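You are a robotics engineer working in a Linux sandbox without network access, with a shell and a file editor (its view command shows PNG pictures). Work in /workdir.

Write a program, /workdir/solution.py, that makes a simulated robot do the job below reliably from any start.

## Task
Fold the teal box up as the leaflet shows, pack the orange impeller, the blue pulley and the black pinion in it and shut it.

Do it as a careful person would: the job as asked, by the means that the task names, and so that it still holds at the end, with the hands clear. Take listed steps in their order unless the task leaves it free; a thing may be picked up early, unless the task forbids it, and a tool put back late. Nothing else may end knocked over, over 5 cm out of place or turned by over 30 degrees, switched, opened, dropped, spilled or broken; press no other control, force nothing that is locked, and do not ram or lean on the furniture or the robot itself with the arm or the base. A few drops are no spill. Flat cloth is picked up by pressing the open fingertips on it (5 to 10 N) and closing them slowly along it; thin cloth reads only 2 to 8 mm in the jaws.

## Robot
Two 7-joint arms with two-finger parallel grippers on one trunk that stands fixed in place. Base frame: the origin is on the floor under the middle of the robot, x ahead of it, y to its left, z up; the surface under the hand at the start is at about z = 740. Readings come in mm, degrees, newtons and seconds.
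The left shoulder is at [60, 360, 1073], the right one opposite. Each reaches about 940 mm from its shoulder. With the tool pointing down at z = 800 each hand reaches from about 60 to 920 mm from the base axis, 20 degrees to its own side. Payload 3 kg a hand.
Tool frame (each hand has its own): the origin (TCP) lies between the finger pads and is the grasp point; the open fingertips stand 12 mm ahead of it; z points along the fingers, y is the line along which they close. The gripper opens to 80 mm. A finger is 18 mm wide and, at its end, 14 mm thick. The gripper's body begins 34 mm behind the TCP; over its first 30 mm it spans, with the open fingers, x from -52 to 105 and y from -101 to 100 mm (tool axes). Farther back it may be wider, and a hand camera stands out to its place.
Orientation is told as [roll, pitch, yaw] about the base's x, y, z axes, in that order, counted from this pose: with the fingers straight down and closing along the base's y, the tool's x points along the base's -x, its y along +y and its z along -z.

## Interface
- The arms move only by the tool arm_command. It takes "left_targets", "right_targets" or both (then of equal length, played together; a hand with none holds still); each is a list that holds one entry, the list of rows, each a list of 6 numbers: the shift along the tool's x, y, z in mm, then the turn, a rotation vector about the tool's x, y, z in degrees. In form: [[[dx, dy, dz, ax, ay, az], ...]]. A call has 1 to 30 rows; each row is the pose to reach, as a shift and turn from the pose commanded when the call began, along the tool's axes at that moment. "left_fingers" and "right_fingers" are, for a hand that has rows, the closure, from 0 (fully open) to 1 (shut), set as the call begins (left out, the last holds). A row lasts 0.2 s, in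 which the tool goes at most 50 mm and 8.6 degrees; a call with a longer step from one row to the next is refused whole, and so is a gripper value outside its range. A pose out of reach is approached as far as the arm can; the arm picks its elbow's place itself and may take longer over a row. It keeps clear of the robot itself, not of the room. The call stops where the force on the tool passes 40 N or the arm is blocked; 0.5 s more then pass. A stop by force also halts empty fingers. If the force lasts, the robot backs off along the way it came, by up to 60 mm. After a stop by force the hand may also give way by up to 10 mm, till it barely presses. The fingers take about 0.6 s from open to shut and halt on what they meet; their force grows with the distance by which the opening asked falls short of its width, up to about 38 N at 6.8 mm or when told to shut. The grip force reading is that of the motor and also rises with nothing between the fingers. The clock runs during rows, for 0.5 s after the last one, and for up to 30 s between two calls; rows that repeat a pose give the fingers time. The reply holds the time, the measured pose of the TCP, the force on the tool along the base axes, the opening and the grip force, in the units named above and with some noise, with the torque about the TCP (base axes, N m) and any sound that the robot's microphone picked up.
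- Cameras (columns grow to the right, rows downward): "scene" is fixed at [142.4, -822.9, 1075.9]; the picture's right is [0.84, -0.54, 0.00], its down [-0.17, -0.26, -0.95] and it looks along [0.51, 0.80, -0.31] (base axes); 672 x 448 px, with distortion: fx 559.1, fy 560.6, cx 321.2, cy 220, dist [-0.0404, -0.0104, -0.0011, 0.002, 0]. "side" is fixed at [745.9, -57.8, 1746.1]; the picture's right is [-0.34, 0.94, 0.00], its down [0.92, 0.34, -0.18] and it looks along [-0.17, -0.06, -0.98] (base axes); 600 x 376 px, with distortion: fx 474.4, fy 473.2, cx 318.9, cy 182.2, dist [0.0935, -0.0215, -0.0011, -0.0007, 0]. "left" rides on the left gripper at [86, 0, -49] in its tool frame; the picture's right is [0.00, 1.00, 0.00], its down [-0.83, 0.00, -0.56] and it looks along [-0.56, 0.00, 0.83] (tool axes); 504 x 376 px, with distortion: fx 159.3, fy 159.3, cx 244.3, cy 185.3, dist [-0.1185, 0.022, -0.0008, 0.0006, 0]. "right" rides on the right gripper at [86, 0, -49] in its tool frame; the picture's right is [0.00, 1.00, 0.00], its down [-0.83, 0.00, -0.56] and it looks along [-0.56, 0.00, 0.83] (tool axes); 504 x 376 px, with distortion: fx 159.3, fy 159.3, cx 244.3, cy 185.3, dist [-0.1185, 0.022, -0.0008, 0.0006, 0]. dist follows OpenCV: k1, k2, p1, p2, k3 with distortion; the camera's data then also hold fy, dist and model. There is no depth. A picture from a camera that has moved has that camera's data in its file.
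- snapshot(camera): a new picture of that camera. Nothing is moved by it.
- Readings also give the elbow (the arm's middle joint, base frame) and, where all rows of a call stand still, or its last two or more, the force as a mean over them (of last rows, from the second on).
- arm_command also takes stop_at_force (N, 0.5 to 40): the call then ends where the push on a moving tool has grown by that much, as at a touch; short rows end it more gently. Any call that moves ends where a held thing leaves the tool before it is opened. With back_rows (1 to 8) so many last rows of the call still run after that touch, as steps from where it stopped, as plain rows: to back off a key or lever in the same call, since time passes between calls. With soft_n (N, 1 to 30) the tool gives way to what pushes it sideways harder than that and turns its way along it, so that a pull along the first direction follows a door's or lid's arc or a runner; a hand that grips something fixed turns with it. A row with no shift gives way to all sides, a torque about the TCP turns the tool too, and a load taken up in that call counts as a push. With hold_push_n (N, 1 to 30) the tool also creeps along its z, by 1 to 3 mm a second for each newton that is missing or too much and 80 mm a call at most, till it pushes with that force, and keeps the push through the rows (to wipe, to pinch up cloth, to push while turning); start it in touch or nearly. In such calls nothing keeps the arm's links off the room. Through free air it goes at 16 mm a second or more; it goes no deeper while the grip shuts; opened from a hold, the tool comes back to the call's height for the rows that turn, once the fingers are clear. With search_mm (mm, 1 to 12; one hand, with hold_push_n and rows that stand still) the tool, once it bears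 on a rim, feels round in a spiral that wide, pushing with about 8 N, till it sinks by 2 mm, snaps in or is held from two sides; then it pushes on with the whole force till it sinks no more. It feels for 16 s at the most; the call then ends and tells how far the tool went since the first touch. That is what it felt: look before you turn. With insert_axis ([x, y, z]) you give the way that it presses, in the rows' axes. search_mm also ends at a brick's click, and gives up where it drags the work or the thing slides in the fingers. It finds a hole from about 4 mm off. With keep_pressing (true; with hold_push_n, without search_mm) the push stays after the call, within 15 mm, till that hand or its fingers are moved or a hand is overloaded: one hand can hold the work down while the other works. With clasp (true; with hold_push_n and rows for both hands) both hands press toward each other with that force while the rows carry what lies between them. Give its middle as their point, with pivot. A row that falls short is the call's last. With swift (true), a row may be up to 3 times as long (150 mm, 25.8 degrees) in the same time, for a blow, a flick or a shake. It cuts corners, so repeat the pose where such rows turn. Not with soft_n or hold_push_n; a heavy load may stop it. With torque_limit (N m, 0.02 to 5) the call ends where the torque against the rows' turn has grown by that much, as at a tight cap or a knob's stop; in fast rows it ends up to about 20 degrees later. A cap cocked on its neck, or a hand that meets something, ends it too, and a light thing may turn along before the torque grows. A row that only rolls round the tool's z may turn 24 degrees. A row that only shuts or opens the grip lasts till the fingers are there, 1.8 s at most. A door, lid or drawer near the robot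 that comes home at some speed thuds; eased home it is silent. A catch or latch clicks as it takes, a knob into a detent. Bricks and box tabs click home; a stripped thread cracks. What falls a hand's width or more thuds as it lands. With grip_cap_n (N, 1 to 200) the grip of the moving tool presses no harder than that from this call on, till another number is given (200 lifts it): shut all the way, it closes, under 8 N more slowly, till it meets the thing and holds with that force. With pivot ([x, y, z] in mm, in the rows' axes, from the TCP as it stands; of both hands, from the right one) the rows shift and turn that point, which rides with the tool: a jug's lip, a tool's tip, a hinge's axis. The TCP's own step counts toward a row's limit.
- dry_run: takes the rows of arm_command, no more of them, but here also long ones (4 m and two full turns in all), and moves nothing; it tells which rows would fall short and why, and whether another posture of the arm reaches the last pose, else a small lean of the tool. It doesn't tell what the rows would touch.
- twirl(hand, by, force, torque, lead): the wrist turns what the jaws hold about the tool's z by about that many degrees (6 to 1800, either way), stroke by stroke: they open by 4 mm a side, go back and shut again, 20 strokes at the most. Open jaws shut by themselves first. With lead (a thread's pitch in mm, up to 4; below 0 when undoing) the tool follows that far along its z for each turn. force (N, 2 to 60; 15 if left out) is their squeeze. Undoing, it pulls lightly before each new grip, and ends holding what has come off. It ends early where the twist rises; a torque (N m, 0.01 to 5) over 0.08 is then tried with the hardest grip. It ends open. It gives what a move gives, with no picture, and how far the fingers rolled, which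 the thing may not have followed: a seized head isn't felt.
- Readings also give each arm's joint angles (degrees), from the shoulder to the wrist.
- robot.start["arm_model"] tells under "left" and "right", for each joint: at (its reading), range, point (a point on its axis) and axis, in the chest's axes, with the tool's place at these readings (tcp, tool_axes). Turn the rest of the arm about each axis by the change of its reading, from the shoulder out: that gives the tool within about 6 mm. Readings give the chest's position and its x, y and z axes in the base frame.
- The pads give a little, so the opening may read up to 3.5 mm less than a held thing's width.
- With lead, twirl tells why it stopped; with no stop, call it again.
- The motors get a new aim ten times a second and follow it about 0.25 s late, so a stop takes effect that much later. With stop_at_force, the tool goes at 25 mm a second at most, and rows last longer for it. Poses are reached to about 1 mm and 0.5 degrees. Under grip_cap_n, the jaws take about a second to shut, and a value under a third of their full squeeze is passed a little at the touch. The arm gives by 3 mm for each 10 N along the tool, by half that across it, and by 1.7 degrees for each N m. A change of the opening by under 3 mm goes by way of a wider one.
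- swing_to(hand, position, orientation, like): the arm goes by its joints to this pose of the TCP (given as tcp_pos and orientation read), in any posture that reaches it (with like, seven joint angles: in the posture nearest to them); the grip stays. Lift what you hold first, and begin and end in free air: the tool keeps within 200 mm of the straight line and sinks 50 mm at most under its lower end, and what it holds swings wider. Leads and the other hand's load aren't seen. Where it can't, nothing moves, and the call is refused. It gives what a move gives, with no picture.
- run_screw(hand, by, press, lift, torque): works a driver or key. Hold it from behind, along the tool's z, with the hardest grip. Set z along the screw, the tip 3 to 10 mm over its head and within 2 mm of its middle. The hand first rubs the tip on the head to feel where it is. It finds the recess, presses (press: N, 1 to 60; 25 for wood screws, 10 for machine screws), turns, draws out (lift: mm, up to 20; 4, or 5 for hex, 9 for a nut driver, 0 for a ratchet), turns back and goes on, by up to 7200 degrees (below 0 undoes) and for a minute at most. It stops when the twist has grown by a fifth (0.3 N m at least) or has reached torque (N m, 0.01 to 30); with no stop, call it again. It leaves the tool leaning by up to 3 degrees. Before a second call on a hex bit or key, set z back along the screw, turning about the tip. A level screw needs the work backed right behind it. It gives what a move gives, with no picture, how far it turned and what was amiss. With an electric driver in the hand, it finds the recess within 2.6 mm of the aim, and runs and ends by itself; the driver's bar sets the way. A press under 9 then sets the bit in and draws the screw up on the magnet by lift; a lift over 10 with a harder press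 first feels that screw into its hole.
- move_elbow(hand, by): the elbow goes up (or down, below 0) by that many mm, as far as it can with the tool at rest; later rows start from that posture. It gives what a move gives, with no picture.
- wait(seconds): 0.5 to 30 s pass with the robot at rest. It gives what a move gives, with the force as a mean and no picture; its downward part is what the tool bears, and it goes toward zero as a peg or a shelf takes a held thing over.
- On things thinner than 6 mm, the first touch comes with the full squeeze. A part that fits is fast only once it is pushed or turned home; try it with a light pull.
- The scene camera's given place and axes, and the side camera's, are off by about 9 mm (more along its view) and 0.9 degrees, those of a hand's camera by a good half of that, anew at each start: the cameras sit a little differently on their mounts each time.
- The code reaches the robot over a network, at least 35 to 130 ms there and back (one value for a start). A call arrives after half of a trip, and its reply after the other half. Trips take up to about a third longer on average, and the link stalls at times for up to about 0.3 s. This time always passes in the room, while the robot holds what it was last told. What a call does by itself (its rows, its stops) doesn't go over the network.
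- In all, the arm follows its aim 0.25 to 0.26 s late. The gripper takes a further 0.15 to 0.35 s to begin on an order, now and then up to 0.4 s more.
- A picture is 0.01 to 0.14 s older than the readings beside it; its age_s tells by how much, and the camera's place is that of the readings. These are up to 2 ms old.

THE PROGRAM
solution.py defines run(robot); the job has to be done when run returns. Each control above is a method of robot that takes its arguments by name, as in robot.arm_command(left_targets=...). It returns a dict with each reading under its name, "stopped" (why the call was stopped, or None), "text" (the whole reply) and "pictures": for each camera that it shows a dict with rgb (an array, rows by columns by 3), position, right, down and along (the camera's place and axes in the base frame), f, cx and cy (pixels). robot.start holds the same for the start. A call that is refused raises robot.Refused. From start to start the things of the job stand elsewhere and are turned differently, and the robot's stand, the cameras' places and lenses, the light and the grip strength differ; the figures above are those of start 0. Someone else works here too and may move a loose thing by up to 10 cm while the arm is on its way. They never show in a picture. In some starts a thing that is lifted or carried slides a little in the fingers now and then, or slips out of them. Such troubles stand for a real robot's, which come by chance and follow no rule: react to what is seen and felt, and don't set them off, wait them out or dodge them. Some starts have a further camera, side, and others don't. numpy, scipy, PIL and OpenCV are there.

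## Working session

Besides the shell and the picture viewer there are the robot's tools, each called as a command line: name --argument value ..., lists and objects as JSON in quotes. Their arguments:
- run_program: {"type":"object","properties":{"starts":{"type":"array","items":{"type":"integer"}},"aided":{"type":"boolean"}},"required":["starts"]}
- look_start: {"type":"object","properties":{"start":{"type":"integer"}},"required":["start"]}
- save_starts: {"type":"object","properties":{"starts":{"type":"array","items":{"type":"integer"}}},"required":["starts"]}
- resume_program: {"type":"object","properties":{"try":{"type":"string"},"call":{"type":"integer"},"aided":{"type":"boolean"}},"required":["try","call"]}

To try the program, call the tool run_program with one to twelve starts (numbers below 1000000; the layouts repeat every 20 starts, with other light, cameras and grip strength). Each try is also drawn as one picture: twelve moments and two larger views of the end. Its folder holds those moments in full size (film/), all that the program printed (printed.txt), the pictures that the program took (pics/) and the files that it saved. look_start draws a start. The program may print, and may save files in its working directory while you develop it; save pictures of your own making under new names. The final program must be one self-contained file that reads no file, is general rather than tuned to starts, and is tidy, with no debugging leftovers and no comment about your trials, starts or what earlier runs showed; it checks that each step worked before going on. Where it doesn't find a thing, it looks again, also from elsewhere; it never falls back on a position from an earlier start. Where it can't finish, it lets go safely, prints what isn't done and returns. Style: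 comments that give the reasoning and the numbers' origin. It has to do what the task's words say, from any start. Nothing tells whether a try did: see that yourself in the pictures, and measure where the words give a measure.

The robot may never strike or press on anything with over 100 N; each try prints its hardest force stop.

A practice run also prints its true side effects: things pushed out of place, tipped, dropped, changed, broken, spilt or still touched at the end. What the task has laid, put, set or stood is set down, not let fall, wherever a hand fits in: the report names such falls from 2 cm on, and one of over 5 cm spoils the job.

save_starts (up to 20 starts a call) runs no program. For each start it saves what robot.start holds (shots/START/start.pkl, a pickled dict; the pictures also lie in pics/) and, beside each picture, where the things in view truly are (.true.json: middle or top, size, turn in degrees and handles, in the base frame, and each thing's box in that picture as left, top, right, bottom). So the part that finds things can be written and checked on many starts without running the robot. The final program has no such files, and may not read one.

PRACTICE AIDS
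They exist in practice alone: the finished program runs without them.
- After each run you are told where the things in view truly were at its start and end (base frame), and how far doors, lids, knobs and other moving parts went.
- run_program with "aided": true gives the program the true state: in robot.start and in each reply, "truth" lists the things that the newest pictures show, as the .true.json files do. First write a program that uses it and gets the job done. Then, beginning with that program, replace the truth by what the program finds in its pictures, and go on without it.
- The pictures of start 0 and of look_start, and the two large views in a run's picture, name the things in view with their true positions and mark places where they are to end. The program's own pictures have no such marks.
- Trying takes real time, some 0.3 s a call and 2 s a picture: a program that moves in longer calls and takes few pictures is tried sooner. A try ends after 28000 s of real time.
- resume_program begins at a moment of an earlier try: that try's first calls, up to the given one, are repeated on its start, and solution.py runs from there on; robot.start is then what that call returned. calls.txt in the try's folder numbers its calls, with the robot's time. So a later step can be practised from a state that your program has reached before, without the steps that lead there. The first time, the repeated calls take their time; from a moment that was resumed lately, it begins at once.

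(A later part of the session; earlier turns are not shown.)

```bash
cd /workdir && cmp solution.py dev/sol_082.py && echo same && sed -n 420,800p solution.py
```

```text
same
    for place in parts:
        free |= distance_to(place) < 38
    taken = cv2.morphologyEx(top & (1 - free), cv2.MORPH_OPEN, np.ones((5, 5)))
    return top > taken, taken > 0

# ---------------------------------------------------------------- arms

DOWN = np.diag([-1.0, 1.0, -1.0])   # the tool's axes at orientation [0, 0, 0]
TIP = 12.4                          # fingertips ahead of the TCP
FINGER = 14.0                       # a fingertip's thickness
OUTWARD = {"left": -Y, "right": Y}  # each hand's own end of the box


def upright(camera, lean=0.0):
    """Fingers down, the hand's camera toward `camera`, and the hand leaning that way."""
    across = np.cross(-Z, camera)
    return turn(-across, lean) @ np.c_[camera, across, -Z]


def by_tips(R, point):
    """The pose that has the middle of the fingertips at a point."""
    return Pose(point - TIP * R[:, 2], R)


def by_edge(R, point, facing, gap=0.0):
    """The pose that has a fingertip's outer edge, the one that looks along `facing`, at a point."""
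    x, y, _ = facing @ R
    # Across the closing line the tips are chamfered, and reach 8 mm.
    edge = vec(0, np.sign(y) * (gap / 2 + FINGER), TIP) if abs(y) > 0.7 else vec(8 * np.sign(x), 0, TIP)
    return Pose(point - R @ edge, R)


class Arm:
    """An arm's kinematics, to choose where the elbow goes when the hands work close together."""

    def __init__(self, start, hand):
        model = start["arm_model"][hand]
        chest = Pose(start["chest position"], vec(*start["chest axes"]).T)
        self.sign = 1 if hand == "left" else -1
        self.zero, self.limits = vec(*model["at"]), vec(*model["range"]).T
        self.points, self.axes = chest @ model["point"], vec(*model["axis"]) @ chest.R.T
        self.tool = chest @ Pose(model["tcp"], vec(*model["tool_axes"]).T)

    def forward(self, joints):
        """The tool's pose, and a point on each joint's axis and its direction."""
        moved, points, axes = Pose(), [], []
        for point, axis, angle in zip(self.points, self.axes, joints - self.zero):
            points.append(moved @ point)
            axes.append(moved.R @ axis)
            moved = moved @ about(point, axis, angle)
        return moved @ self.tool, vec(*points), vec(*axes)

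    def swivel(self, points):
        """How far the elbow is swung outward from its highest place."""
        line, elbow = points[4] - points[0], points[3] - points[0]
        line /= np.linalg.norm(line)
        up = Z - line * line[2]
        return np.degrees(np.arctan2(self.sign * np.cross(up, line) @ elbow, up @ elbow))

    def inverse(self, pose, swivel):
        """Joint angles for a pose, by damped Newton steps from a bent arm; None if out of reach."""
        def error(joints):
            tool, points, _ = self.forward(joints)
            return np.r_[(pose.p - tool.p) / 5, rotation_vector(pose.R @ tool.R.T),
                         swivel - self.swivel(points)]

        dx, dy, _ = pose.p - self.points[0]
        heading = np.degrees(np.arctan2(-self.sign * dy, dx))
        twist = np.degrees(np.arctan2(self.sign * pose.R[1, 0], -pose.R[0, 0]))
        joints = vec(heading - swivel, 35, 1.3 * swivel, 120, -1.3 * swivel, 25,
                     (heading - twist + 225) % 360 - 225)
        for _ in range(20):
            now = error(joints)
            if abs(now).max() < 0.2:
                return joints
            slope = vec(*((now - error(joints + 0.01 * d)) / 0.01 for d in np.eye(7))).T
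            step = np.linalg.solve(slope.T @ slope + 1e-3 * np.eye(7), slope.T @ now)
            joints = np.clip(joints + step * min(1, 20 / abs(step).max()), *self.limits)
        return None

    def hull(self, joints):
        """Balls (x, y, z, radius) that cover the shoulder, the arm's middle and the wrist. They are
        sized so that the robot's own guard between the arms sets in at a gap of about 10 mm."""
        tool, points, axes = self.forward(joints)
        shoulder, elbow, wrist = points[0], points[3], points[4]
        fore = axes[4] * np.sign(axes[4] @ (wrist - elbow))
        inner, along = -self.sign * axes[5], tool.R[:, 2]
        flange = tool.p - 210 * along
        parts = ([(shoulder - 300 * Z, shoulder, 70), (shoulder - 70 * axes[1], shoulder + 70 * axes[1], 62)],
                 [(shoulder, points[2], 60), (elbow - 55 * axes[3], elbow + 55 * axes[3], 60),
                  (wrist - 380 * fore, wrist - 200 * fore, 58)],
                 [(wrist - 190 * fore + 65 * inner, wrist + 88 * inner, 45), (wrist + 40 * inner, flange, 52),
                  (flange - 35 * along, flange + 70 * along, 48)])
        return [np.vstack([np.linspace([*a, r], [*b, r], 6) for a, b, r in part]) for part in parts]


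def gap_between(a, b):
    return (np.linalg.norm(a[:, None, :3] - b[:, :3], axis=2) - a[:, None, 3] - b[:, 3]).min()


class Hands:
    """Moves in the base frame. Rows count from the commanded pose, so that is kept in `aim`."""

    def __init__(self, robot):
        self.robot, self.reading = robot, robot.start
        self.arms = {hand: Arm(robot.start, hand) for hand in HANDS}
        self.gains = {hand: colour_gains(robot.start["pictures"][hand]) for hand in HANDS}
        self.aim = {hand: self.pose(hand) for hand in HANDS}
        self.pushes, self.clicks = {}, 0

    def pose(self, hand):
        R = Rotation.from_euler("xyz", self.reading[f"{hand}_orientation"], degrees=True)
        return Pose(self.reading[f"{hand}_tcp_pos"], R.as_matrix() @ DOWN)

    def gap(self, hand):
        return self.reading[f"{hand}_finger_gap"]

    def view(self, hand):
        return View(hand, self.robot.snapshot(camera=hand)["pictures"][hand], self.gains[hand])

    def settle(self, hand):
        """In free air the hand is where it was told to be, so the reading renews the aim."""
        self.aim[hand] = self.pose(hand)

    def rows(self, hand, poses, step):
        """Straight lines through the poses, in rows of at most `step` mm and 8 (of 8.6) degrees."""
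        rows = [self.aim[hand]]
        for pose in poses:
            last = rows[-1]
            swing = rotation_vector(last.R.T @ pose.R)
            length = max(np.linalg.norm(pose.p - last.p) / step, np.linalg.norm(swing) / 8)
            rows += [Pose(last.p + t * (pose.p - last.p), last.R @ turn(swing, t))
                     for t in np.linspace(0, 1, int(length) + 2)[1:]]
        return rows[1:]

    def move(self, paths, gap=None, step=35, roughly=False, carrying=False, **options):
        """Play {hand: poses}. True if a touch that was asked for ended it; other stops are faults.

        A move to get clear may go `roughly`: near its own shoulder a hand can't rise far.
        When `carrying`, the move ends where the load is lost.
        """
        for hand in paths:
            self.pushes[hand] = options if "keep_pressing" in options else None
        while paths:
            paths = {hand: self.rows(hand, poses, step) for hand, poses in paths.items()}
            played, order = min(30, max(map(len, paths.values()))), dict(options)
            for hand, rows in paths.items():
                rows += rows[-1:] * (played - len(rows))
                relative = [self.aim[hand].inverse() @ row for row in rows[:played]]
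                order[f"{hand}_targets"] = [[[*row.p, *rotation_vector(row.R)] for row in relative]]
                if gap is not None:
                    order[f"{hand}_fingers"] = 1 - gap / 80
            self.reading = self.robot.arm_command(**order)
            self.clicks += str(self.reading.get("heard")).count("click")
            stop, short = self.reading["stopped"] or "", "out of reach" in self.reading["text"]
            for hand, rows in paths.items():
                adrift = stop or short or "hold_push_n" in options
                self.aim[hand] = self.pose(hand) if adrift else rows[played - 1]
            lost = "left the tool" in stop
            if short and roughly or lost and carrying:
                break
            if short:
                raise Fault("a pose is out of reach")
            if "was asked" in stop:
                return True
            if stop:
                # Card that springs out of the fingers counts as lost too; callers read the gap.
                if not (lost or self.press_again(stop, paths)):
                    raise Fault(stop)
                played = min([played, *(int(row) - 1 for row in re.findall(r"in row (\d+)", stop))])
            paths = {hand: rows[played:] for hand, rows in paths.items() if rows[played:]}
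        return False

    def press_again(self, stop, moving):
        """A jolt may trip the force stop of the hand that holds the card down, and that ends its
        push. It is taken up again, once and more gently. False if that wasn't the trouble."""
        for hand, push in self.pushes.items():
            if push and hand not in moving and f"({hand} hand)" in stop:
                self.settle(hand)
                self.move({hand: [self.aim[hand]] * 9}, **{**push, "hold_push_n": 0.7 * push["hold_push_n"]})
                self.pushes[hand] = None
                return True
        return False

    def best_elbows(self, pairs):
        """The room between the arms, and the elbow swivels that give it, for (left, right) poses."""
        hulls = {}
        for (i, hand), swivel in product(enumerate(HANDS), (0, 15, 30, 45)):
            joints = [self.arms[hand].inverse(pair[i], swivel) for pair in pairs]
            if all(q is not None for q in joints):
                hulls[hand, swivel] = [self.arms[hand].hull(q) for q in joints]
        best = (-np.inf, 0, 0)
        for left, right in product((0, 15, 30, 45), repeat=2):
            if ("left", left) in hulls and ("right", right) in hulls:
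                # The robot lets a wrist come no nearer to its own shoulder than 70 mm in this hull.
                room = min(min(gap_between(np.vstack(a), np.vstack(b)), gap_between(a[0], a[2]) - 60,
                               gap_between(b[0], b[2]) - 60)
                           for a, b in zip(hulls["left", left], hulls["right", right]))
                # Room beyond 60 mm is worth less than elbows that stay up.
                best = max(best, (min(room, 60) - 0.05 * (left + right), left, right))
        return best

    def set_elbow(self, hand, swivel):
        """Swing the elbow while the tool stays; later rows keep that posture."""
        arm, pose = self.arms[hand], self.pose(hand)
        if abs(arm.swivel(arm.forward(vec(*self.reading[f"{hand}_joint angles"]))[1]) - swivel) < 8:
            return
        joints = arm.inverse(pose, swivel)
        if joints is not None:
            try:
                self.reading = self.robot.swing_to(hand=hand, position=list(pose.p), like=list(joints),
                                                   orientation=self.reading[f"{hand}_orientation"])
            except self.robot.Refused:
                return
            self.settle(hand)



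# ---------------------------------------------------------------- working on the box

PARK = {"left": Pose((0, -200, 170), upright(-Y)), "right": Pose((0, 260, 170), upright(Y))}


class Bench:
    """Looks and moves in the box's frame."""

    def __init__(self, robot):
        self.hands = Hands(robot)
        self.state = dict.fromkeys([*PANELS, *MOUNTS, *PLACE], 0.0)
        self.swivels = dict.fromkeys(HANDS, 0)
        self.views = []

    def look(self, **expected):
        """Fit the box's place, and the creases named, starting from their expected angles."""
        expected = {name.replace("_", " "): angle for name, angle in expected.items()}
        views = [self.hands.view(hand) for hand in HANDS]
        guess, free = {**self.state, **expected}, {**PLACE, **dict.fromkeys(expected, 15.0)}
        for view in views:
            # Right beside the card, a millimetre's error would cost more pixels than all the rest.
            view.weight = min(1, np.linalg.norm(rims(guess, [Z])[0] - view.given.p, axis=1).min() / 80) ** 2
        state, agreeing = min((fit(views, first, free) for first in (guess, search(views, guess, free))),
                              key=lambda found: misfit(views, found[0], guess))
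        if agreeing < 30:  # 150 mm of outline
            raise Fault("the box doesn't look as it should")
        moved = np.linalg.norm(box_pose(state).p - box_pose(self.state).p)
        self.state, self.views = state, views
        return moved

    def aim(self, hand):
        return box_pose(self.state).inverse() @ self.hands.aim[hand]

    def move(self, hand, *poses, **options):
        box = box_pose(self.state)
        return self.hands.move({hand: [box @ pose for pose in poses]}, **options)

    def grip(self, hand, gap, **options):
        """Set the opening; the jaws need up to 0.75 s to begin and 0.6 s to get there."""
        self.move(hand, *[self.aim(hand)] * 6, gap=gap, **options)
        return self.hands.gap(hand)

    def push(self, hand, way, force, *poses):
        """Push one way with a steady force, at rest or through the poses, and keep on pushing."""
        self.move(hand, *(poses or [self.aim(hand)] * 9), hold_push_n=force, keep_pressing=True,
                  insert_axis=list(way @ self.aim(hand).R))

    def leave(self, hand, shift):
        """Step off a contact into free air."""
        self.hands.settle(hand)
        self.move(hand, *[self.aim(hand) + shift] * 2, roughly=True)
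        self.hands.settle(hand)

    def let_go(self, hand, gap):
        self.grip(hand, gap, grip_cap_n=200)
        self.leave(hand, 60 * Z)

    def hover(self, hand, pose, gap):
        """Go over a pose, with the fingertips well above the 54 mm walls."""
        self.move(hand, pose.at_height(140), gap=gap, roughly=True)
        self.hands.settle(hand)
        # On the way the robot has let the elbow drift. Swinging it back may dip the tool by 50 mm.
        self.hands.set_elbow(hand, self.swivels[hand])
        self.move(hand, pose.at_height(90))
        self.hands.settle(hand)

    def descend(self, hand, pose):
        """Go straight down to a pose, feeling for what may be in the way. True if it got there."""
        self.move(hand, pose.at_height(self.aim(hand).p[2]))
        self.move(hand, pose, step=5, stop_at_force=7)
        return self.aim(hand).p[2] < pose.p[2] + 4

    def lower(self, hand, pose):
        if not self.descend(hand, pose):
            raise Fault(f"something is in the {hand} hand's way")

    def hold_down(self, hand, pose, force):
        """Press the fingertips on the card, which they touch at this pose."""
        self.lower(hand, pose + 9 * Z)
        if not self.move(hand, pose + -5 * Z, step=3, stop_at_force=3):
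            raise Fault("the card isn't under the fingers")
        # Built up in one go, the push would overshoot toward the 40 N at which the robot stops.
        self.push(hand, -Z, 0.7 * force)
        self.push(hand, -Z, force)

    def release(self, hand, height):
        """End a hold. The push is eased first, as a quick start adds a sideways jerk to it."""
        with suppress(Fault):  # a force stop ends the push as well
            self.push(hand, -Z, 5)
        self.leave(hand, height * Z)

    def pinch(self, hand, pose, thickness):
        """Shut the fingers on a standing wall."""
        self.move(hand, *[pose] * 6, gap=0)
        if not thickness - 2.5 < self.hands.gap(hand) < thickness + 4:
            raise Fault("the wall isn't between the fingers")

    def square_frame(self):
        """Like the box's frame, but square to the robot and where both arms have room."""
        return on_table(np.clip(self.state["x"], 460, 540), self.state["y"], 180)

    def park(self, *hands):
        """Lift each hand to its own end, from where its camera sees the whole box."""
        clear = max(rims(self.state, [Z])[0][:, 2].max() + 45, TABLE + 90)
        for hand in hands:
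            if self.hands.aim[hand].p[2] < clear:
                self.hands.move({hand: [self.hands.aim[hand].at_height(clear)]}, roughly=True)
        goals = {hand: self.square_frame() @ PARK[hand] for hand in hands}
        self.hands.move({hand: [goal.at_height(max(goal.p[2], clear))] for hand, goal in goals.items()})
        for hand in hands:
            self.hands.settle(hand)

    def stance(self, *plans):
        """Of several plans {hand: poses}, take the roomiest, and set the elbows for it."""
        box = box_pose(self.state)
        rated = [self.hands.best_elbows([(box @ left, box @ right)
                                         for left, right in product(plan["left"], plan["right"])])
                 for plan in plans]
        room, *swivels = max(rated)
        if room == -np.inf:
            raise Fault("the box lies out of the hands' reach")
        self.swivels = dict(zip(HANDS, swivels))
        for hand, swivel in self.swivels.items():
            self.hands.set_elbow(hand, swivel)
        return rated.index(max(rated))

    def check_unmoved(self):
        """A small shift is taken up by the new fit; after a larger one the step is planned anew."""
        if self.look() > 15:
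            raise Fault("the box has been moved")

    def seesaw(self):
        """Note that a raised lid has been pressed flat, or let up again. Tray and lid weigh much
        the same, so their bent crease lifts the one as far as it did the other."""
        self.state["floor"], self.state["back wall"] = self.state["back wall"], self.state["floor"]


class Crease:
    """How one flat panel is folded over: one hand holds the blank down, the other's shut fingers
    lift the panel's edge at a spot along the crease."""

    def __init__(self, name, over, holder, hold, spot, peel, fold=None):
        self.name, self.over, self.holder, self.hold = name, over, holder, hold
        self.lifter = HANDS[holder == "left"]
        panel = PANELS[name]
        self.out, self.axis, self.length = panel.out, panel.axis, panel.length
        self.hinge = panel.hinge + spot
        # Tilted by 2 degrees, the fingertip meets the table with its leading edge only.
        self.peel = turn(panel.axis, 2) @ peel
        self.fold = self.peel if fold is None else turn(panel.axis, 2) @ fold

    def beside(self, z):
        """The finger 6 mm off the flat panel's edge."""
        point = self.hinge * (1, 1, 0) + self.out * (self.length + 6) + z * Z
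        return by_edge(self.peel, point, -self.out)

    def on_edge(self, angle, bite):
        """The fingertip low on the cut edge, and pushed `bite` inward."""
        point = self.hinge + turn(self.axis, angle) @ (self.length * self.out - 1.1 * Z) - bite * self.out
        return by_edge(self.peel, point, -self.out)

    def behind(self, angle, lead=0.0, depth=9.0):
        """The finger behind the panel, its tip `depth` below the edge, and `lead` further in."""
```

View /workdir/runs/082_start221/film.png

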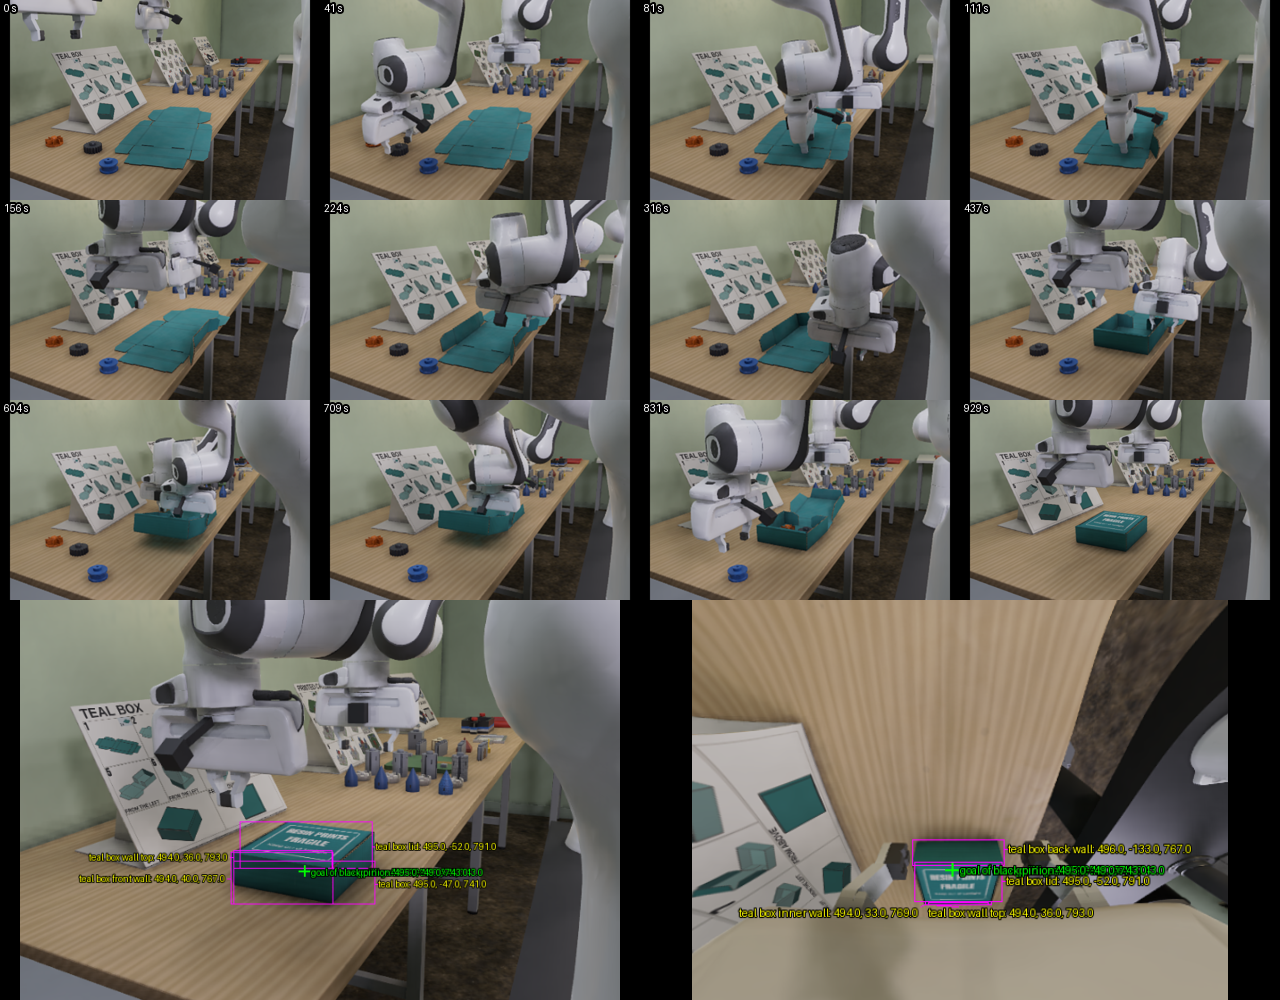

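```bash
cd /workdir && ls runs/082_start218 runs/082_start218/film && for s in 218 219; do echo == $s; cat runs/082_start$s/printed.txt; grep -n -i -E "left the|slip|thud|stopp" runs/082_start$s/calls.txt | head -20; done; head -5 runs/082_start218/calls.txt
```

```text
runs/082_start218:
calls.txt
film
film.png
pics
printed.txt
solution.py

runs/082_start218/film:
00_0s.png
01_40s.png
02_79s.png
03_119s.png
04_172s.png
05_244s.png
06_308s.png
07_427s.png
08_588s.png
09_731s.png
10_857s.png
11_998s.png
== 218
Trying to fold the front: the pinion isn't in the hand
The box is packed and shut.
== 219
Trying to fold a side: the pinion isn't in the hand
The box is packed and shut.
1 0.1 s snapshot
2 0.3 s snapshot
3 4.3 s arm_command
4 4.4 s snapshot
5 4.5 s snapshot
```

```bash
cd /workdir && python3 - <<'E'
import glob, cv2, numpy as np
tiles=[]
for s in range(212,224):
    f=sorted(glob.glob(f'runs/082_start{s}/film/*.png'))[-1]
    im=cv2.imread(f); im=cv2.resize(im,(480,320),interpolation=cv2.INTER_AREA)
    cv2.putText(im,str(s),(5,20),0,0.7,(0,255,255),2); tiles.append(im)
cv2.imwrite('dev/ends_082.png',np.vstack([np.hstack(tiles[i:i+3]) for i in range(0,12,3)]))
E
sed -n 800,1160p solution.py
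```

```text
        """The finger behind the panel, its tip `depth` below the edge, and `lead` further in."""
        radius, drop = (self.length, depth) if angle <= 90 else (self.length - depth, 0)
        point = (self.hinge + self.out * (radius * cos(angle) + CARD / 2 * sin(angle) - lead)
                 + Z * (radius * sin(angle) - CARD / 2 * cos(angle) - drop))
        return by_edge(self.fold, point, -self.out)

    def plan(self):
        return {self.holder: [self.hold], self.lifter: [self.beside(0), self.behind(self.over)]}


def side_pose(side, point, R):
    """A pose by a side wall held at 88 degrees; point is (outward, Y, up from the crease)."""
    panel = PANELS[f"{side} side"]
    return Pose(panel.hinge, turn(panel.axis, -2)) @ Pose(point * (panel.out + Y + Z), R)


def lid_pose(wall, lid, reach, tilt, wing=45.0, clear=0.0, aside=0.0, roll=None):
    """The right hand, 76 mm open, behind the lid, for these angles of back wall and lid.

    One fingertip is on the lid's back, `reach` from its crease (`clear` off it), the other on the
    far wing, 36 mm from its crease (`aside` off it); the hand is rolled to touch both. The fingers
    lean back from the upright by `tilt`. Under a lid that is still low, they bear its front edge.
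    """
    along, back = vec(0, cos(wall + lid), sin(wall + lid)), vec(0, sin(wall + lid), -cos(wall + lid))
    if roll is None:
        roll = np.degrees(np.arcsin((36 * sin(wing) + CARD / 2 * (1 - cos(wing)) + clear) / 76))
    closing, behind = -cos(roll) * X - sin(roll) * back, -sin(roll) * X + cos(roll) * back
    slope = wall + lid - 90 + tilt
    z, x = -cos(slope) * along - sin(slope) * behind, -sin(slope) * along + cos(slope) * behind
    crease = PANELS["back wall"].hinge + PANELS["back wall"].length * vec(0, cos(wall), sin(wall))
    foot = (crease + (CARD / 2 + clear) * back
            - X * (77.1 + 36 * cos(wing) + CARD / 2 * sin(wing) + aside - 76 * cos(roll)))
    tip = foot + reach * along if slope >= 0 else foot + 163 * along + (163 - reach) * z
    return by_tips(np.c_[x, np.cross(z, x), z], tip + 38 * closing + np.interp(slope, (0, 60), (8, 5)) * x)


def on_lid(angle, reach):
    """The right hand pressing the lid down to this angle, with its outer finger beside the box."""
    return lid_pose(90, angle, reach, 15, 92, aside=20, roll=0)


def intrusion(pose, points, gap, foot):
    """How far each point reaches up into a part in the hand, its fingers or its body (with 7 mm
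    to spare all round). The part's foot is `foot` ahead of the TCP."""
    x, y, z = ((points - pose.p) @ pose.R).T
    return np.select([np.hypot(x, y) < 34, (abs(x) < 16) & (abs(y) < gap / 2 + 28),
                      (-58 < x) & (x < 111) & (abs(y) < 107)], [foot, TIP, -34], -np.inf) - z


# ---------------------------------------------------------------- the job

# The TCP's height over a part's foot. In the box the gripper's body then just clears the walls.
# The pulley's thin upper flange would wedge in a seam of the pads at 20 and at 26.
GRASP = {"impeller": 20.0, "pinion": 20.0, "pulley": 23.0}
OPENING = {name: diameter + 12 for name, diameter in PARTS.items()}
# A leaning hand reaches farther; beyond 25 degrees its body would meet the table.
LEANS = [upright(-X, lean) for lean in (0, 10, 20, 25)]
OVERHEAD = (-86, 0, -80)  # from a grasp to where the camera, 86 mm beside the TCP, is over the part
# The left wrist, 207 mm behind the TCP, gets 805 mm from its shoulder as seen from above.
SHOULDER, WRIST, REACH = vec(60, 360, TABLE), 207.0, 790.0
# The fingers of each part clear the walls and the parts before it; all clear the wings and flap.
SLOTS = {"impeller": Pose((-33, 15, CARD), upright(X)), "pinion": Pose((33, 15, CARD), upright(X)),
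         "pulley": Pose((0, -35, CARD), upright(-Y))}
# For each stage: `room` must be free table, for the card and the grippers' bodies
# (the side toward the robot may overhang); no part may stand in `fingers`.
EDGES = [*BLANK, (-185, 185, -135, 135)]
TRAY = {"room": [(-250, 70, -150, 170), (-135, 70, -225, 350)], "fingers": [*EDGES, (-10, 30, -290, 0)]}
LID = {"room": [(-185, 70, -100, 310), (-110, 70, 300, 480)],
       "fingers": [(-105, 105, -110, 150), (-45, 45, -235, 0), (-185, 185, 145, 300), (-75, 75, 300, 410)]}
FLOOR = [(-80, 80, -80, 85)]
ON_FRONT = vec(0, -79, 60)  # leaning fingertips whose lower edge rests on the front wall's top
BY_FRONT = Pose((0, -83.2, 38), upright(X))  # the grasp on the finished front wall
WINGS = {**LID, "room": [*LID["room"], (-235, 0, -100, 310)]}


def overreach(pose):
    """How far, and which way, the left wrist would be beyond its reach."""
    arm = (pose @ (-WRIST * Z) - SHOULDER) * (1, 1, 0)
    return arm * max(0, 1 - REACH / np.linalg.norm(arm))


class Job(Bench):
    def __init__(self, robot):
        super().__init__(robot)
        self.parts, self.packed, self.tray_made = {}, set(), False
        self.free = self.taken = None

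    # ------------------------------------------------------------ finding things

    def survey(self):
        """Find the blank, the cameras' errors, the parts and the free table."""
        views = [self.hands.view(hand) for hand in HANDS]
        state = find_blank(views, self.state)
        if state is None:
            self.hands.move({"left": [Pose((520, 60, TABLE + 330), DOWN)],
                             "right": [Pose((520, -330, TABLE + 330), DOWN)]})
            raise Fault("the blank isn't in sight")
        self.state = state
        # Two looks, a quarter turn apart, tell a camera's shift from the blank's.
        close = []
        for left, right in ((Pose((0, -170, 220), upright(-Y)), Pose((0, 230, 220), upright(Y))),
                            (Pose((0, -130, 130), upright(X)), Pose((0, 250, 130), upright(X)))):
            frame = self.square_frame()
            self.hands.move({"left": [frame @ left] * 2, "right": [frame @ right] * 2})
            close += [self.hands.view(hand) for hand in HANDS]
        state, agreeing = fit(close, state, {**PLACE, **MOUNTS})
        if agreeing < 0.7 * sum(len(view.edges(state, 12)[0]) for view in close) or agreeing < 300:
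            raise Fault("the pictures of the blank don't agree")
        self.state = state
        for name in PARTS:
            self.parts[name] = self.seek(name, views + close, self.front(), 400)
        self.free, self.taken = map_table(views + close, state, self.parts.values())
        self.park(*HANDS)

    def front(self):
        return box_pose(self.state) @ (-150 * Y)

    def spot(self, name, views, near, within):
        """Note a part's place if these views show it, and give the cells that it covers."""
        patch = find_part(views, self.state, name, near, within)
        if patch is not None:
            self.parts[name] = patch.mean(axis=0)
        return patch

    def seek(self, name, views, near, within):
        """A part's place. If these views don't show it, the left hand looks from higher up: round
        where it was thought to be, and then before the box, where the parts are laid out."""
        patch = find_part(views, self.state, name, near, within)
        for middle, shift in product((near, self.front()), ((0, 0), (-70, 90), (70, 90), (0, -90))):
            if patch is None:
                now, x, y = self.hands.aim["left"], *(middle[:2] + shift)
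                self.hands.move({"left": [now.at_height(max(now.p[2], TABLE + 200)),
                                          Pose((np.clip(x, 440, 600), y, TABLE + 250), DOWN)]})
                patch = find_part([self.hands.view("left")], self.state, name, middle, max(within, 300))
        if patch is None:
            raise Fault(f"the {name} isn't in sight")
        return patch.mean(axis=0)

    def best_place(self, stage):
        """Where the box should lie for a stage. The arms have most room round (520, -50); a
        hundredth of the stage's room blocked weighs as much as 200 mm from there."""
        shape = cover(on_table(*GRID[100, 150, :2], 180), stage["room"])[:201, :301]
        blocked = 1 - overlap(self.free, shape)
        cost = 20000 * blocked + abs(GRID[..., 0] - 520) + abs(GRID[..., 1] + 50)
        return on_table(*GRID[best_cell(-cost)][:2], 180)

    # ------------------------------------------------------------ making room

    def swept(self, goal):
        """The cells that the blank and the fingers at its edges cross on its way to a goal."""
        now = vec(self.state["x"], self.state["y"], self.state["yaw"] % 360)
        zone = LID["fingers"] if self.tray_made else EDGES
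        return np.any([cover(on_table(*place), zone) for place in np.linspace(now, (*goal.p[:2], 180), 9)],
                      axis=0)

    def make_room(self, stage):
        """Look, set aside the parts that are in a stage's way, and draw the box to its place."""
        self.park(*HANDS)
        self.look()
        goal = self.best_place(stage)
        needed = self.swept(goal) | cover(goal, stage["fingers"])
        for name in PARTS:
            self.spot(name, self.views, self.parts[name], 150)
        for name in sorted(PARTS, key=lambda part: -self.parts[part][1]):
            if (needed & (distance_to(self.parts[name]) < 32)).any():
                self.set_aside(name, self.pick(name), needed)
        if self.standing():
            self.draw_to(goal)

    def spare_spot(self, name, needed):
        """The nearest spot that stays free, where the left hand reaches well and its fingers fit.
        A part needs 32 mm round its middle, and the open fingers twice that."""
        for stage in (WINGS, LID):
            needed = needed | cover(self.best_place(stage), stage["fingers"])
        slack = np.min([distance_from(needed) - 32, distance_from(~self.free) - 30,
                        distance_from(self.taken) - 62, distance_to(SHOULDER) - 340,
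                        765 - distance_to(SHOULDER), GRID[..., 1] - self.state["y"] + 90,
                        *(distance_to(self.parts[other]) - 64 for other in PARTS if other != name)], axis=0)
        cell = best_cell(30 * np.minimum(slack, 12) - distance_to(self.parts[name]))
        if slack[cell] < 0:
            raise Fault(f"there is no room to set the {name} aside")
        return GRID[cell]

    def set_aside(self, name, grasp, needed):
        """Carry the part in the hand to a spare spot; turned only about the upright, it stays level."""
        spot = self.spare_spot(name, needed)
        self.carry(name, self.grasp_at(name, spot, [grasp.R]))
        self.park("left")

    def draw_to(self, goal):
        """Slide the box by a standing wall: the front if it is made, else a side."""
        for _ in range(3):
            off = goal.inverse() @ box_pose(self.state)
            if np.linalg.norm(off.p) < 15 and abs(off.R[1, 0]) < sin(4):
                return
            if self.tray_made:
                grasps, thickness = [("left", BY_FRONT)], 3 * CARD
            else:
                grasps, thickness = [(hand, side_pose(self.standing()[0], 50 * OUTWARD[hand] + 36 * Z,
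                                                      upright(OUTWARD[hand]))) for hand in HANDS], CARD
            here = box_pose(self.state).inverse()
            parked = {hand: [here @ self.hands.aim[hand]] for hand in HANDS}
            hand, grasp = grasps[self.stance(*({**parked, hand: [grasp, here @ goal @ grasp]}
                                               for hand, grasp in grasps))]
            self.hover(hand, grasp, gap=56)
            self.look()
            self.lower(hand, grasp)
            self.pinch(hand, grasp, thickness)
            self.look()
            # Lifted by 1 mm, the card slides lightly; it is turned slowly for its length.
            held, start = self.aim(hand), vec(self.state["x"], self.state["y"], self.state["yaw"] % 360)
            way = [on_table(*place) @ held + Z for place in np.linspace(start, (*goal.p[:2], 180), 16)]
            self.hands.move({hand: [*way, goal @ held]}, step=15)
            self.state.update(x=goal.p[0], y=goal.p[1], yaw=180.0)
            self.let_go(hand, 56)
            self.park(hand)
            self.look()
        raise Fault("the box doesn't follow the hand")

    # ------------------------------------------------------------ handling parts

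    def obstacles(self, but):
        """Points on what stands up: the box's panels and the other parts."""
        points = [rim.mean(axis=0) + share * (rim - rim.mean(axis=0))
                  for rim in np.split(rims(self.state, [Z])[0], RIM_ENDS) for share in (1, 0.6, 0.2)]
        points += [GRID[distance_to(place) < 27] + 27 * Z for name, place in self.parts.items() if name != but]
        points = np.vstack(points)
        return points[points[:, 2] > TABLE + 6]

    def grasp_at(self, name, place, attitudes, offset=(0, 0, 0)):
        """The parts are round, so the hand is turned to where it meets least. Of the attitudes it
        takes the first, unless another is needed to reach. `offset` is in the tool's axes."""
        points, tall = self.obstacles(name), GRID[self.taken]
        points = points[np.linalg.norm((points - place)[:, :2], axis=1) > 34]
        on_card = cover(box_pose(self.state), FLOOR if self.tray_made else BLANK)[cell_of(place)]
        place = place + (GRASP[name] + CARD * on_card) * Z

        def cost(pose):
            x, y, _ = ((tall - pose.p) @ pose.R).T
            under_body = ((abs(x) < 42) & (abs(y) < 112)) | ((-64 < x) & (x < 115) & (abs(y) < 45))
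            # In the 4-norm a few points deep in a finger outweigh many that graze the body.
            clash = np.linalg.norm(np.maximum(intrusion(pose, points, OPENING[name], TIP) + 5, 0), 4)
            return (clash + under_body.sum() + 10 * np.linalg.norm(overreach(pose))
                    - 0.1 * np.trace(attitudes[0].T @ pose.R))

        # Within this half turn, the short way between two poses never crosses the wrist's end stop.
        turned = [[Pose(place, turn(Z, yaw) @ R) @ Pose(offset) for yaw in range(-180, 180, 15)]
                  for R in attitudes]
        return min(((cost(pose) + 10 * rank, pose) for rank, poses in enumerate(turned) for pose in poses
                    if pose.R[0, 0] < 0.15 * pose.R[1, 0]), key=lambda rated: rated[0])[1]

    def locate(self, name):
        """Look at a part from right above, where no wall hides it and its height doesn't shift it.
        Gives the direction of its axis if it has tipped on to its rim, else None."""
        for _ in range(4):
            eye, now = self.grasp_at(name, self.parts[name], LEANS, OVERHEAD), self.hands.aim["left"]
            eye += -overreach(eye)
            self.hands.move({"left": [now.at_height(max(now.p[2], eye.p[2])), eye, eye]}, gap=OPENING[name])
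            self.hands.settle("left")
            views, thought = [self.hands.view("left")], self.parts[name]
            patch = self.spot(name, views, thought, 60)
            if patch is None:
                self.parts[name] = self.seek(name, views, thought, 150)
            elif np.linalg.norm(self.parts[name] - thought) < 15:
                # A disc's patch spreads by a quarter of its diameter each way. A part on its rim,
                # whose top is nearer to the camera, gives up to 0.8 of that along its axis.
                spreads, axes = np.linalg.eigh(np.cov(patch[:, :2].T))
                narrow, wide = np.sqrt(spreads)
                return vec(*axes[:, 0], 0) if narrow < min(0.84 * wide, 0.23 * PARTS[name]) else None
        raise Fault(f"the {name} doesn't stay in its place")

    def pick(self, name):
        """Grasp a part. One that fell may lie where the fingers don't fit, or on its rim."""
        for _ in range(5):
            axis = self.locate(name)
            if axis is None:
                grasp = self.grasp_at(name, self.parts[name], LEANS)
                self.hands.move({"left": [grasp + 70 * Z] * 2})
                if self.descend("left", box_pose(self.state).inverse() @ grasp):
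                    # A harder grip would press the pads on to the rim, and the part would stick.
                    self.move("left", *[self.aim("left")] * 9, gap=0, grip_cap_n=18)
                    self.check_held(name)
                    return grasp
                self.rise()
                axis = self.locate(name)
            self.nudge(name, axis)
        raise Fault(f"the fingers don't get round the {name}")

    def rise(self):
        self.leave("left", (90 - self.aim("left").p[2]) * Z)

    def nudge(self, name, axis):
        """Put the fingertips on a part and draw it the way that has most room. One on its rim is
        drawn along its axis, and then, with room behind it, pushed over by its top."""
        place, points, margin = self.parts[name], self.obstacles(name), distance_from(~self.free)

        def room(way):
            return sum(min(np.linalg.norm((points - spot)[:, :2], axis=1).min(), margin[cell_of(spot)])
                       for spot in place + np.outer((10, 25, 40), way))

        ways = [turn(Z, yaw) @ X for yaw in range(0, 360, 15)] if axis is None else [axis, -axis]
        way, over = max(ways, key=room), self.grasp_at(name, place, LEANS)
        self.hands.move({"left": [over.at_height(TABLE + 90)] * 5 + [over.at_height(TABLE + 75)]}, gap=0)
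        if self.hands.move({"left": [over]}, step=3, stop_at_force=3):
            stride = 4 * way @ box_pose(self.state).R
            self.push("left", -Z, 5, *(self.aim("left") + i * stride for i in range(11)))
        self.rise()
        if axis is not None:
            # The tips pass over a part that has fallen flat. They rise, as its upper edge must.
            behind = (over + 10 * way).at_height(TABLE + 33 + TIP)
            self.hands.move({"left": [behind + 35 * Z]})
            self.hands.move({"left": [behind, behind + 45 * way + 15 * Z]}, step=5, stop_at_force=4)
            self.rise()

    def check_held(self, name):
        # The pads sink between teeth and vanes, so the opening may read well under the diameter.
        if not PARTS[name] - 10 < self.hands.gap("left") < PARTS[name] + 3:
            raise Fault(f"the {name} isn't in the hand")

    def carry(self, name, goal):
        """Carry the part no higher than the way asks, and set it down."""
        way, points = self.hands.rows("left", [goal], 15), self.obstacles(name)
        way = [self.hands.aim["left"], *way]
        # The margin of 12 mm is for a part that has slid down in the fingers.
        need = [pose.p[2] + intrusion(pose, points, PARTS[name], GRASP[name]).max() for pose in way]
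        need = 12 + maximum_filter1d(np.maximum(need, TABLE + GRASP[name]), 3)
        # It rises once and sinks once.
        heights = np.minimum(np.maximum.accumulate(need), np.maximum.accumulate(need[::-1])[::-1])
        self.hands.move({"left": [way[0].at_height(heights[0])] * 2}, carrying=True)
        self.check_held(name)
        self.hands.move({"left": [pose.at_height(z) for pose, z in zip(way, heights)]}, step=20, carrying=True)
        self.parts[name] = self.hands.aim["left"].at_height(TABLE).p
        self.check_held(name)
        self.hands.move({"left": [goal + -2 * Z]}, step=3, stop_at_force=3, carrying=True)
        self.check_held(name)
        if self.hands.pose("left").p[2] > goal.p[2] + 12:
            raise Fault(f"something is under the {name}")
        # A rim that clings to a pad comes off within 5 s, so the hand lingers low before it rises.
        self.grip("left", PARTS[name] + 10, grip_cap_n=200)
        self.move("left", *[self.aim("left") + 7 * Z] * 28)
        self.rise()

    # ------------------------------------------------------------ folding

    def peel(self, crease):
        """No finger gets under flat card. Its tip, pushed into the cut edge, lifts that by friction;
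        the edge then stays up far enough to get a finger behind it."""
        hand = crease.lifter
        self.lower(hand, crease.beside(5))
        self.hands.settle(hand)
        felt = self.move(hand, crease.beside(-4), step=2, stop_at_force=2)
        # The touch corrects the pose's error of a millimetre; a lower one was on the table's edge.
        level = felt * max(-1, self.aim(hand).p[2] - crease.beside(0).p[2]) * Z
        # Card that overhangs the table would buckle downward, so there the finger comes in rising.
        if felt or self.free[cell_of(box_pose(self.state) @ crease.on_edge(0, 26).p)]:
            self.move(hand, crease.beside(0.4) + level)
        # The two wrists give 0.5 mm for each newton, and about 10 N are needed.
        self.move(hand, *[crease.on_edge(0, 6) + level] * 3, step=2)
        self.move(hand, *(crease.on_edge(angle, 6 + angle / 12) + level for angle in range(4, 49, 4)))
        self.leave(hand, 35 * crease.out)
        self.look(**{crease.name: 20})
```

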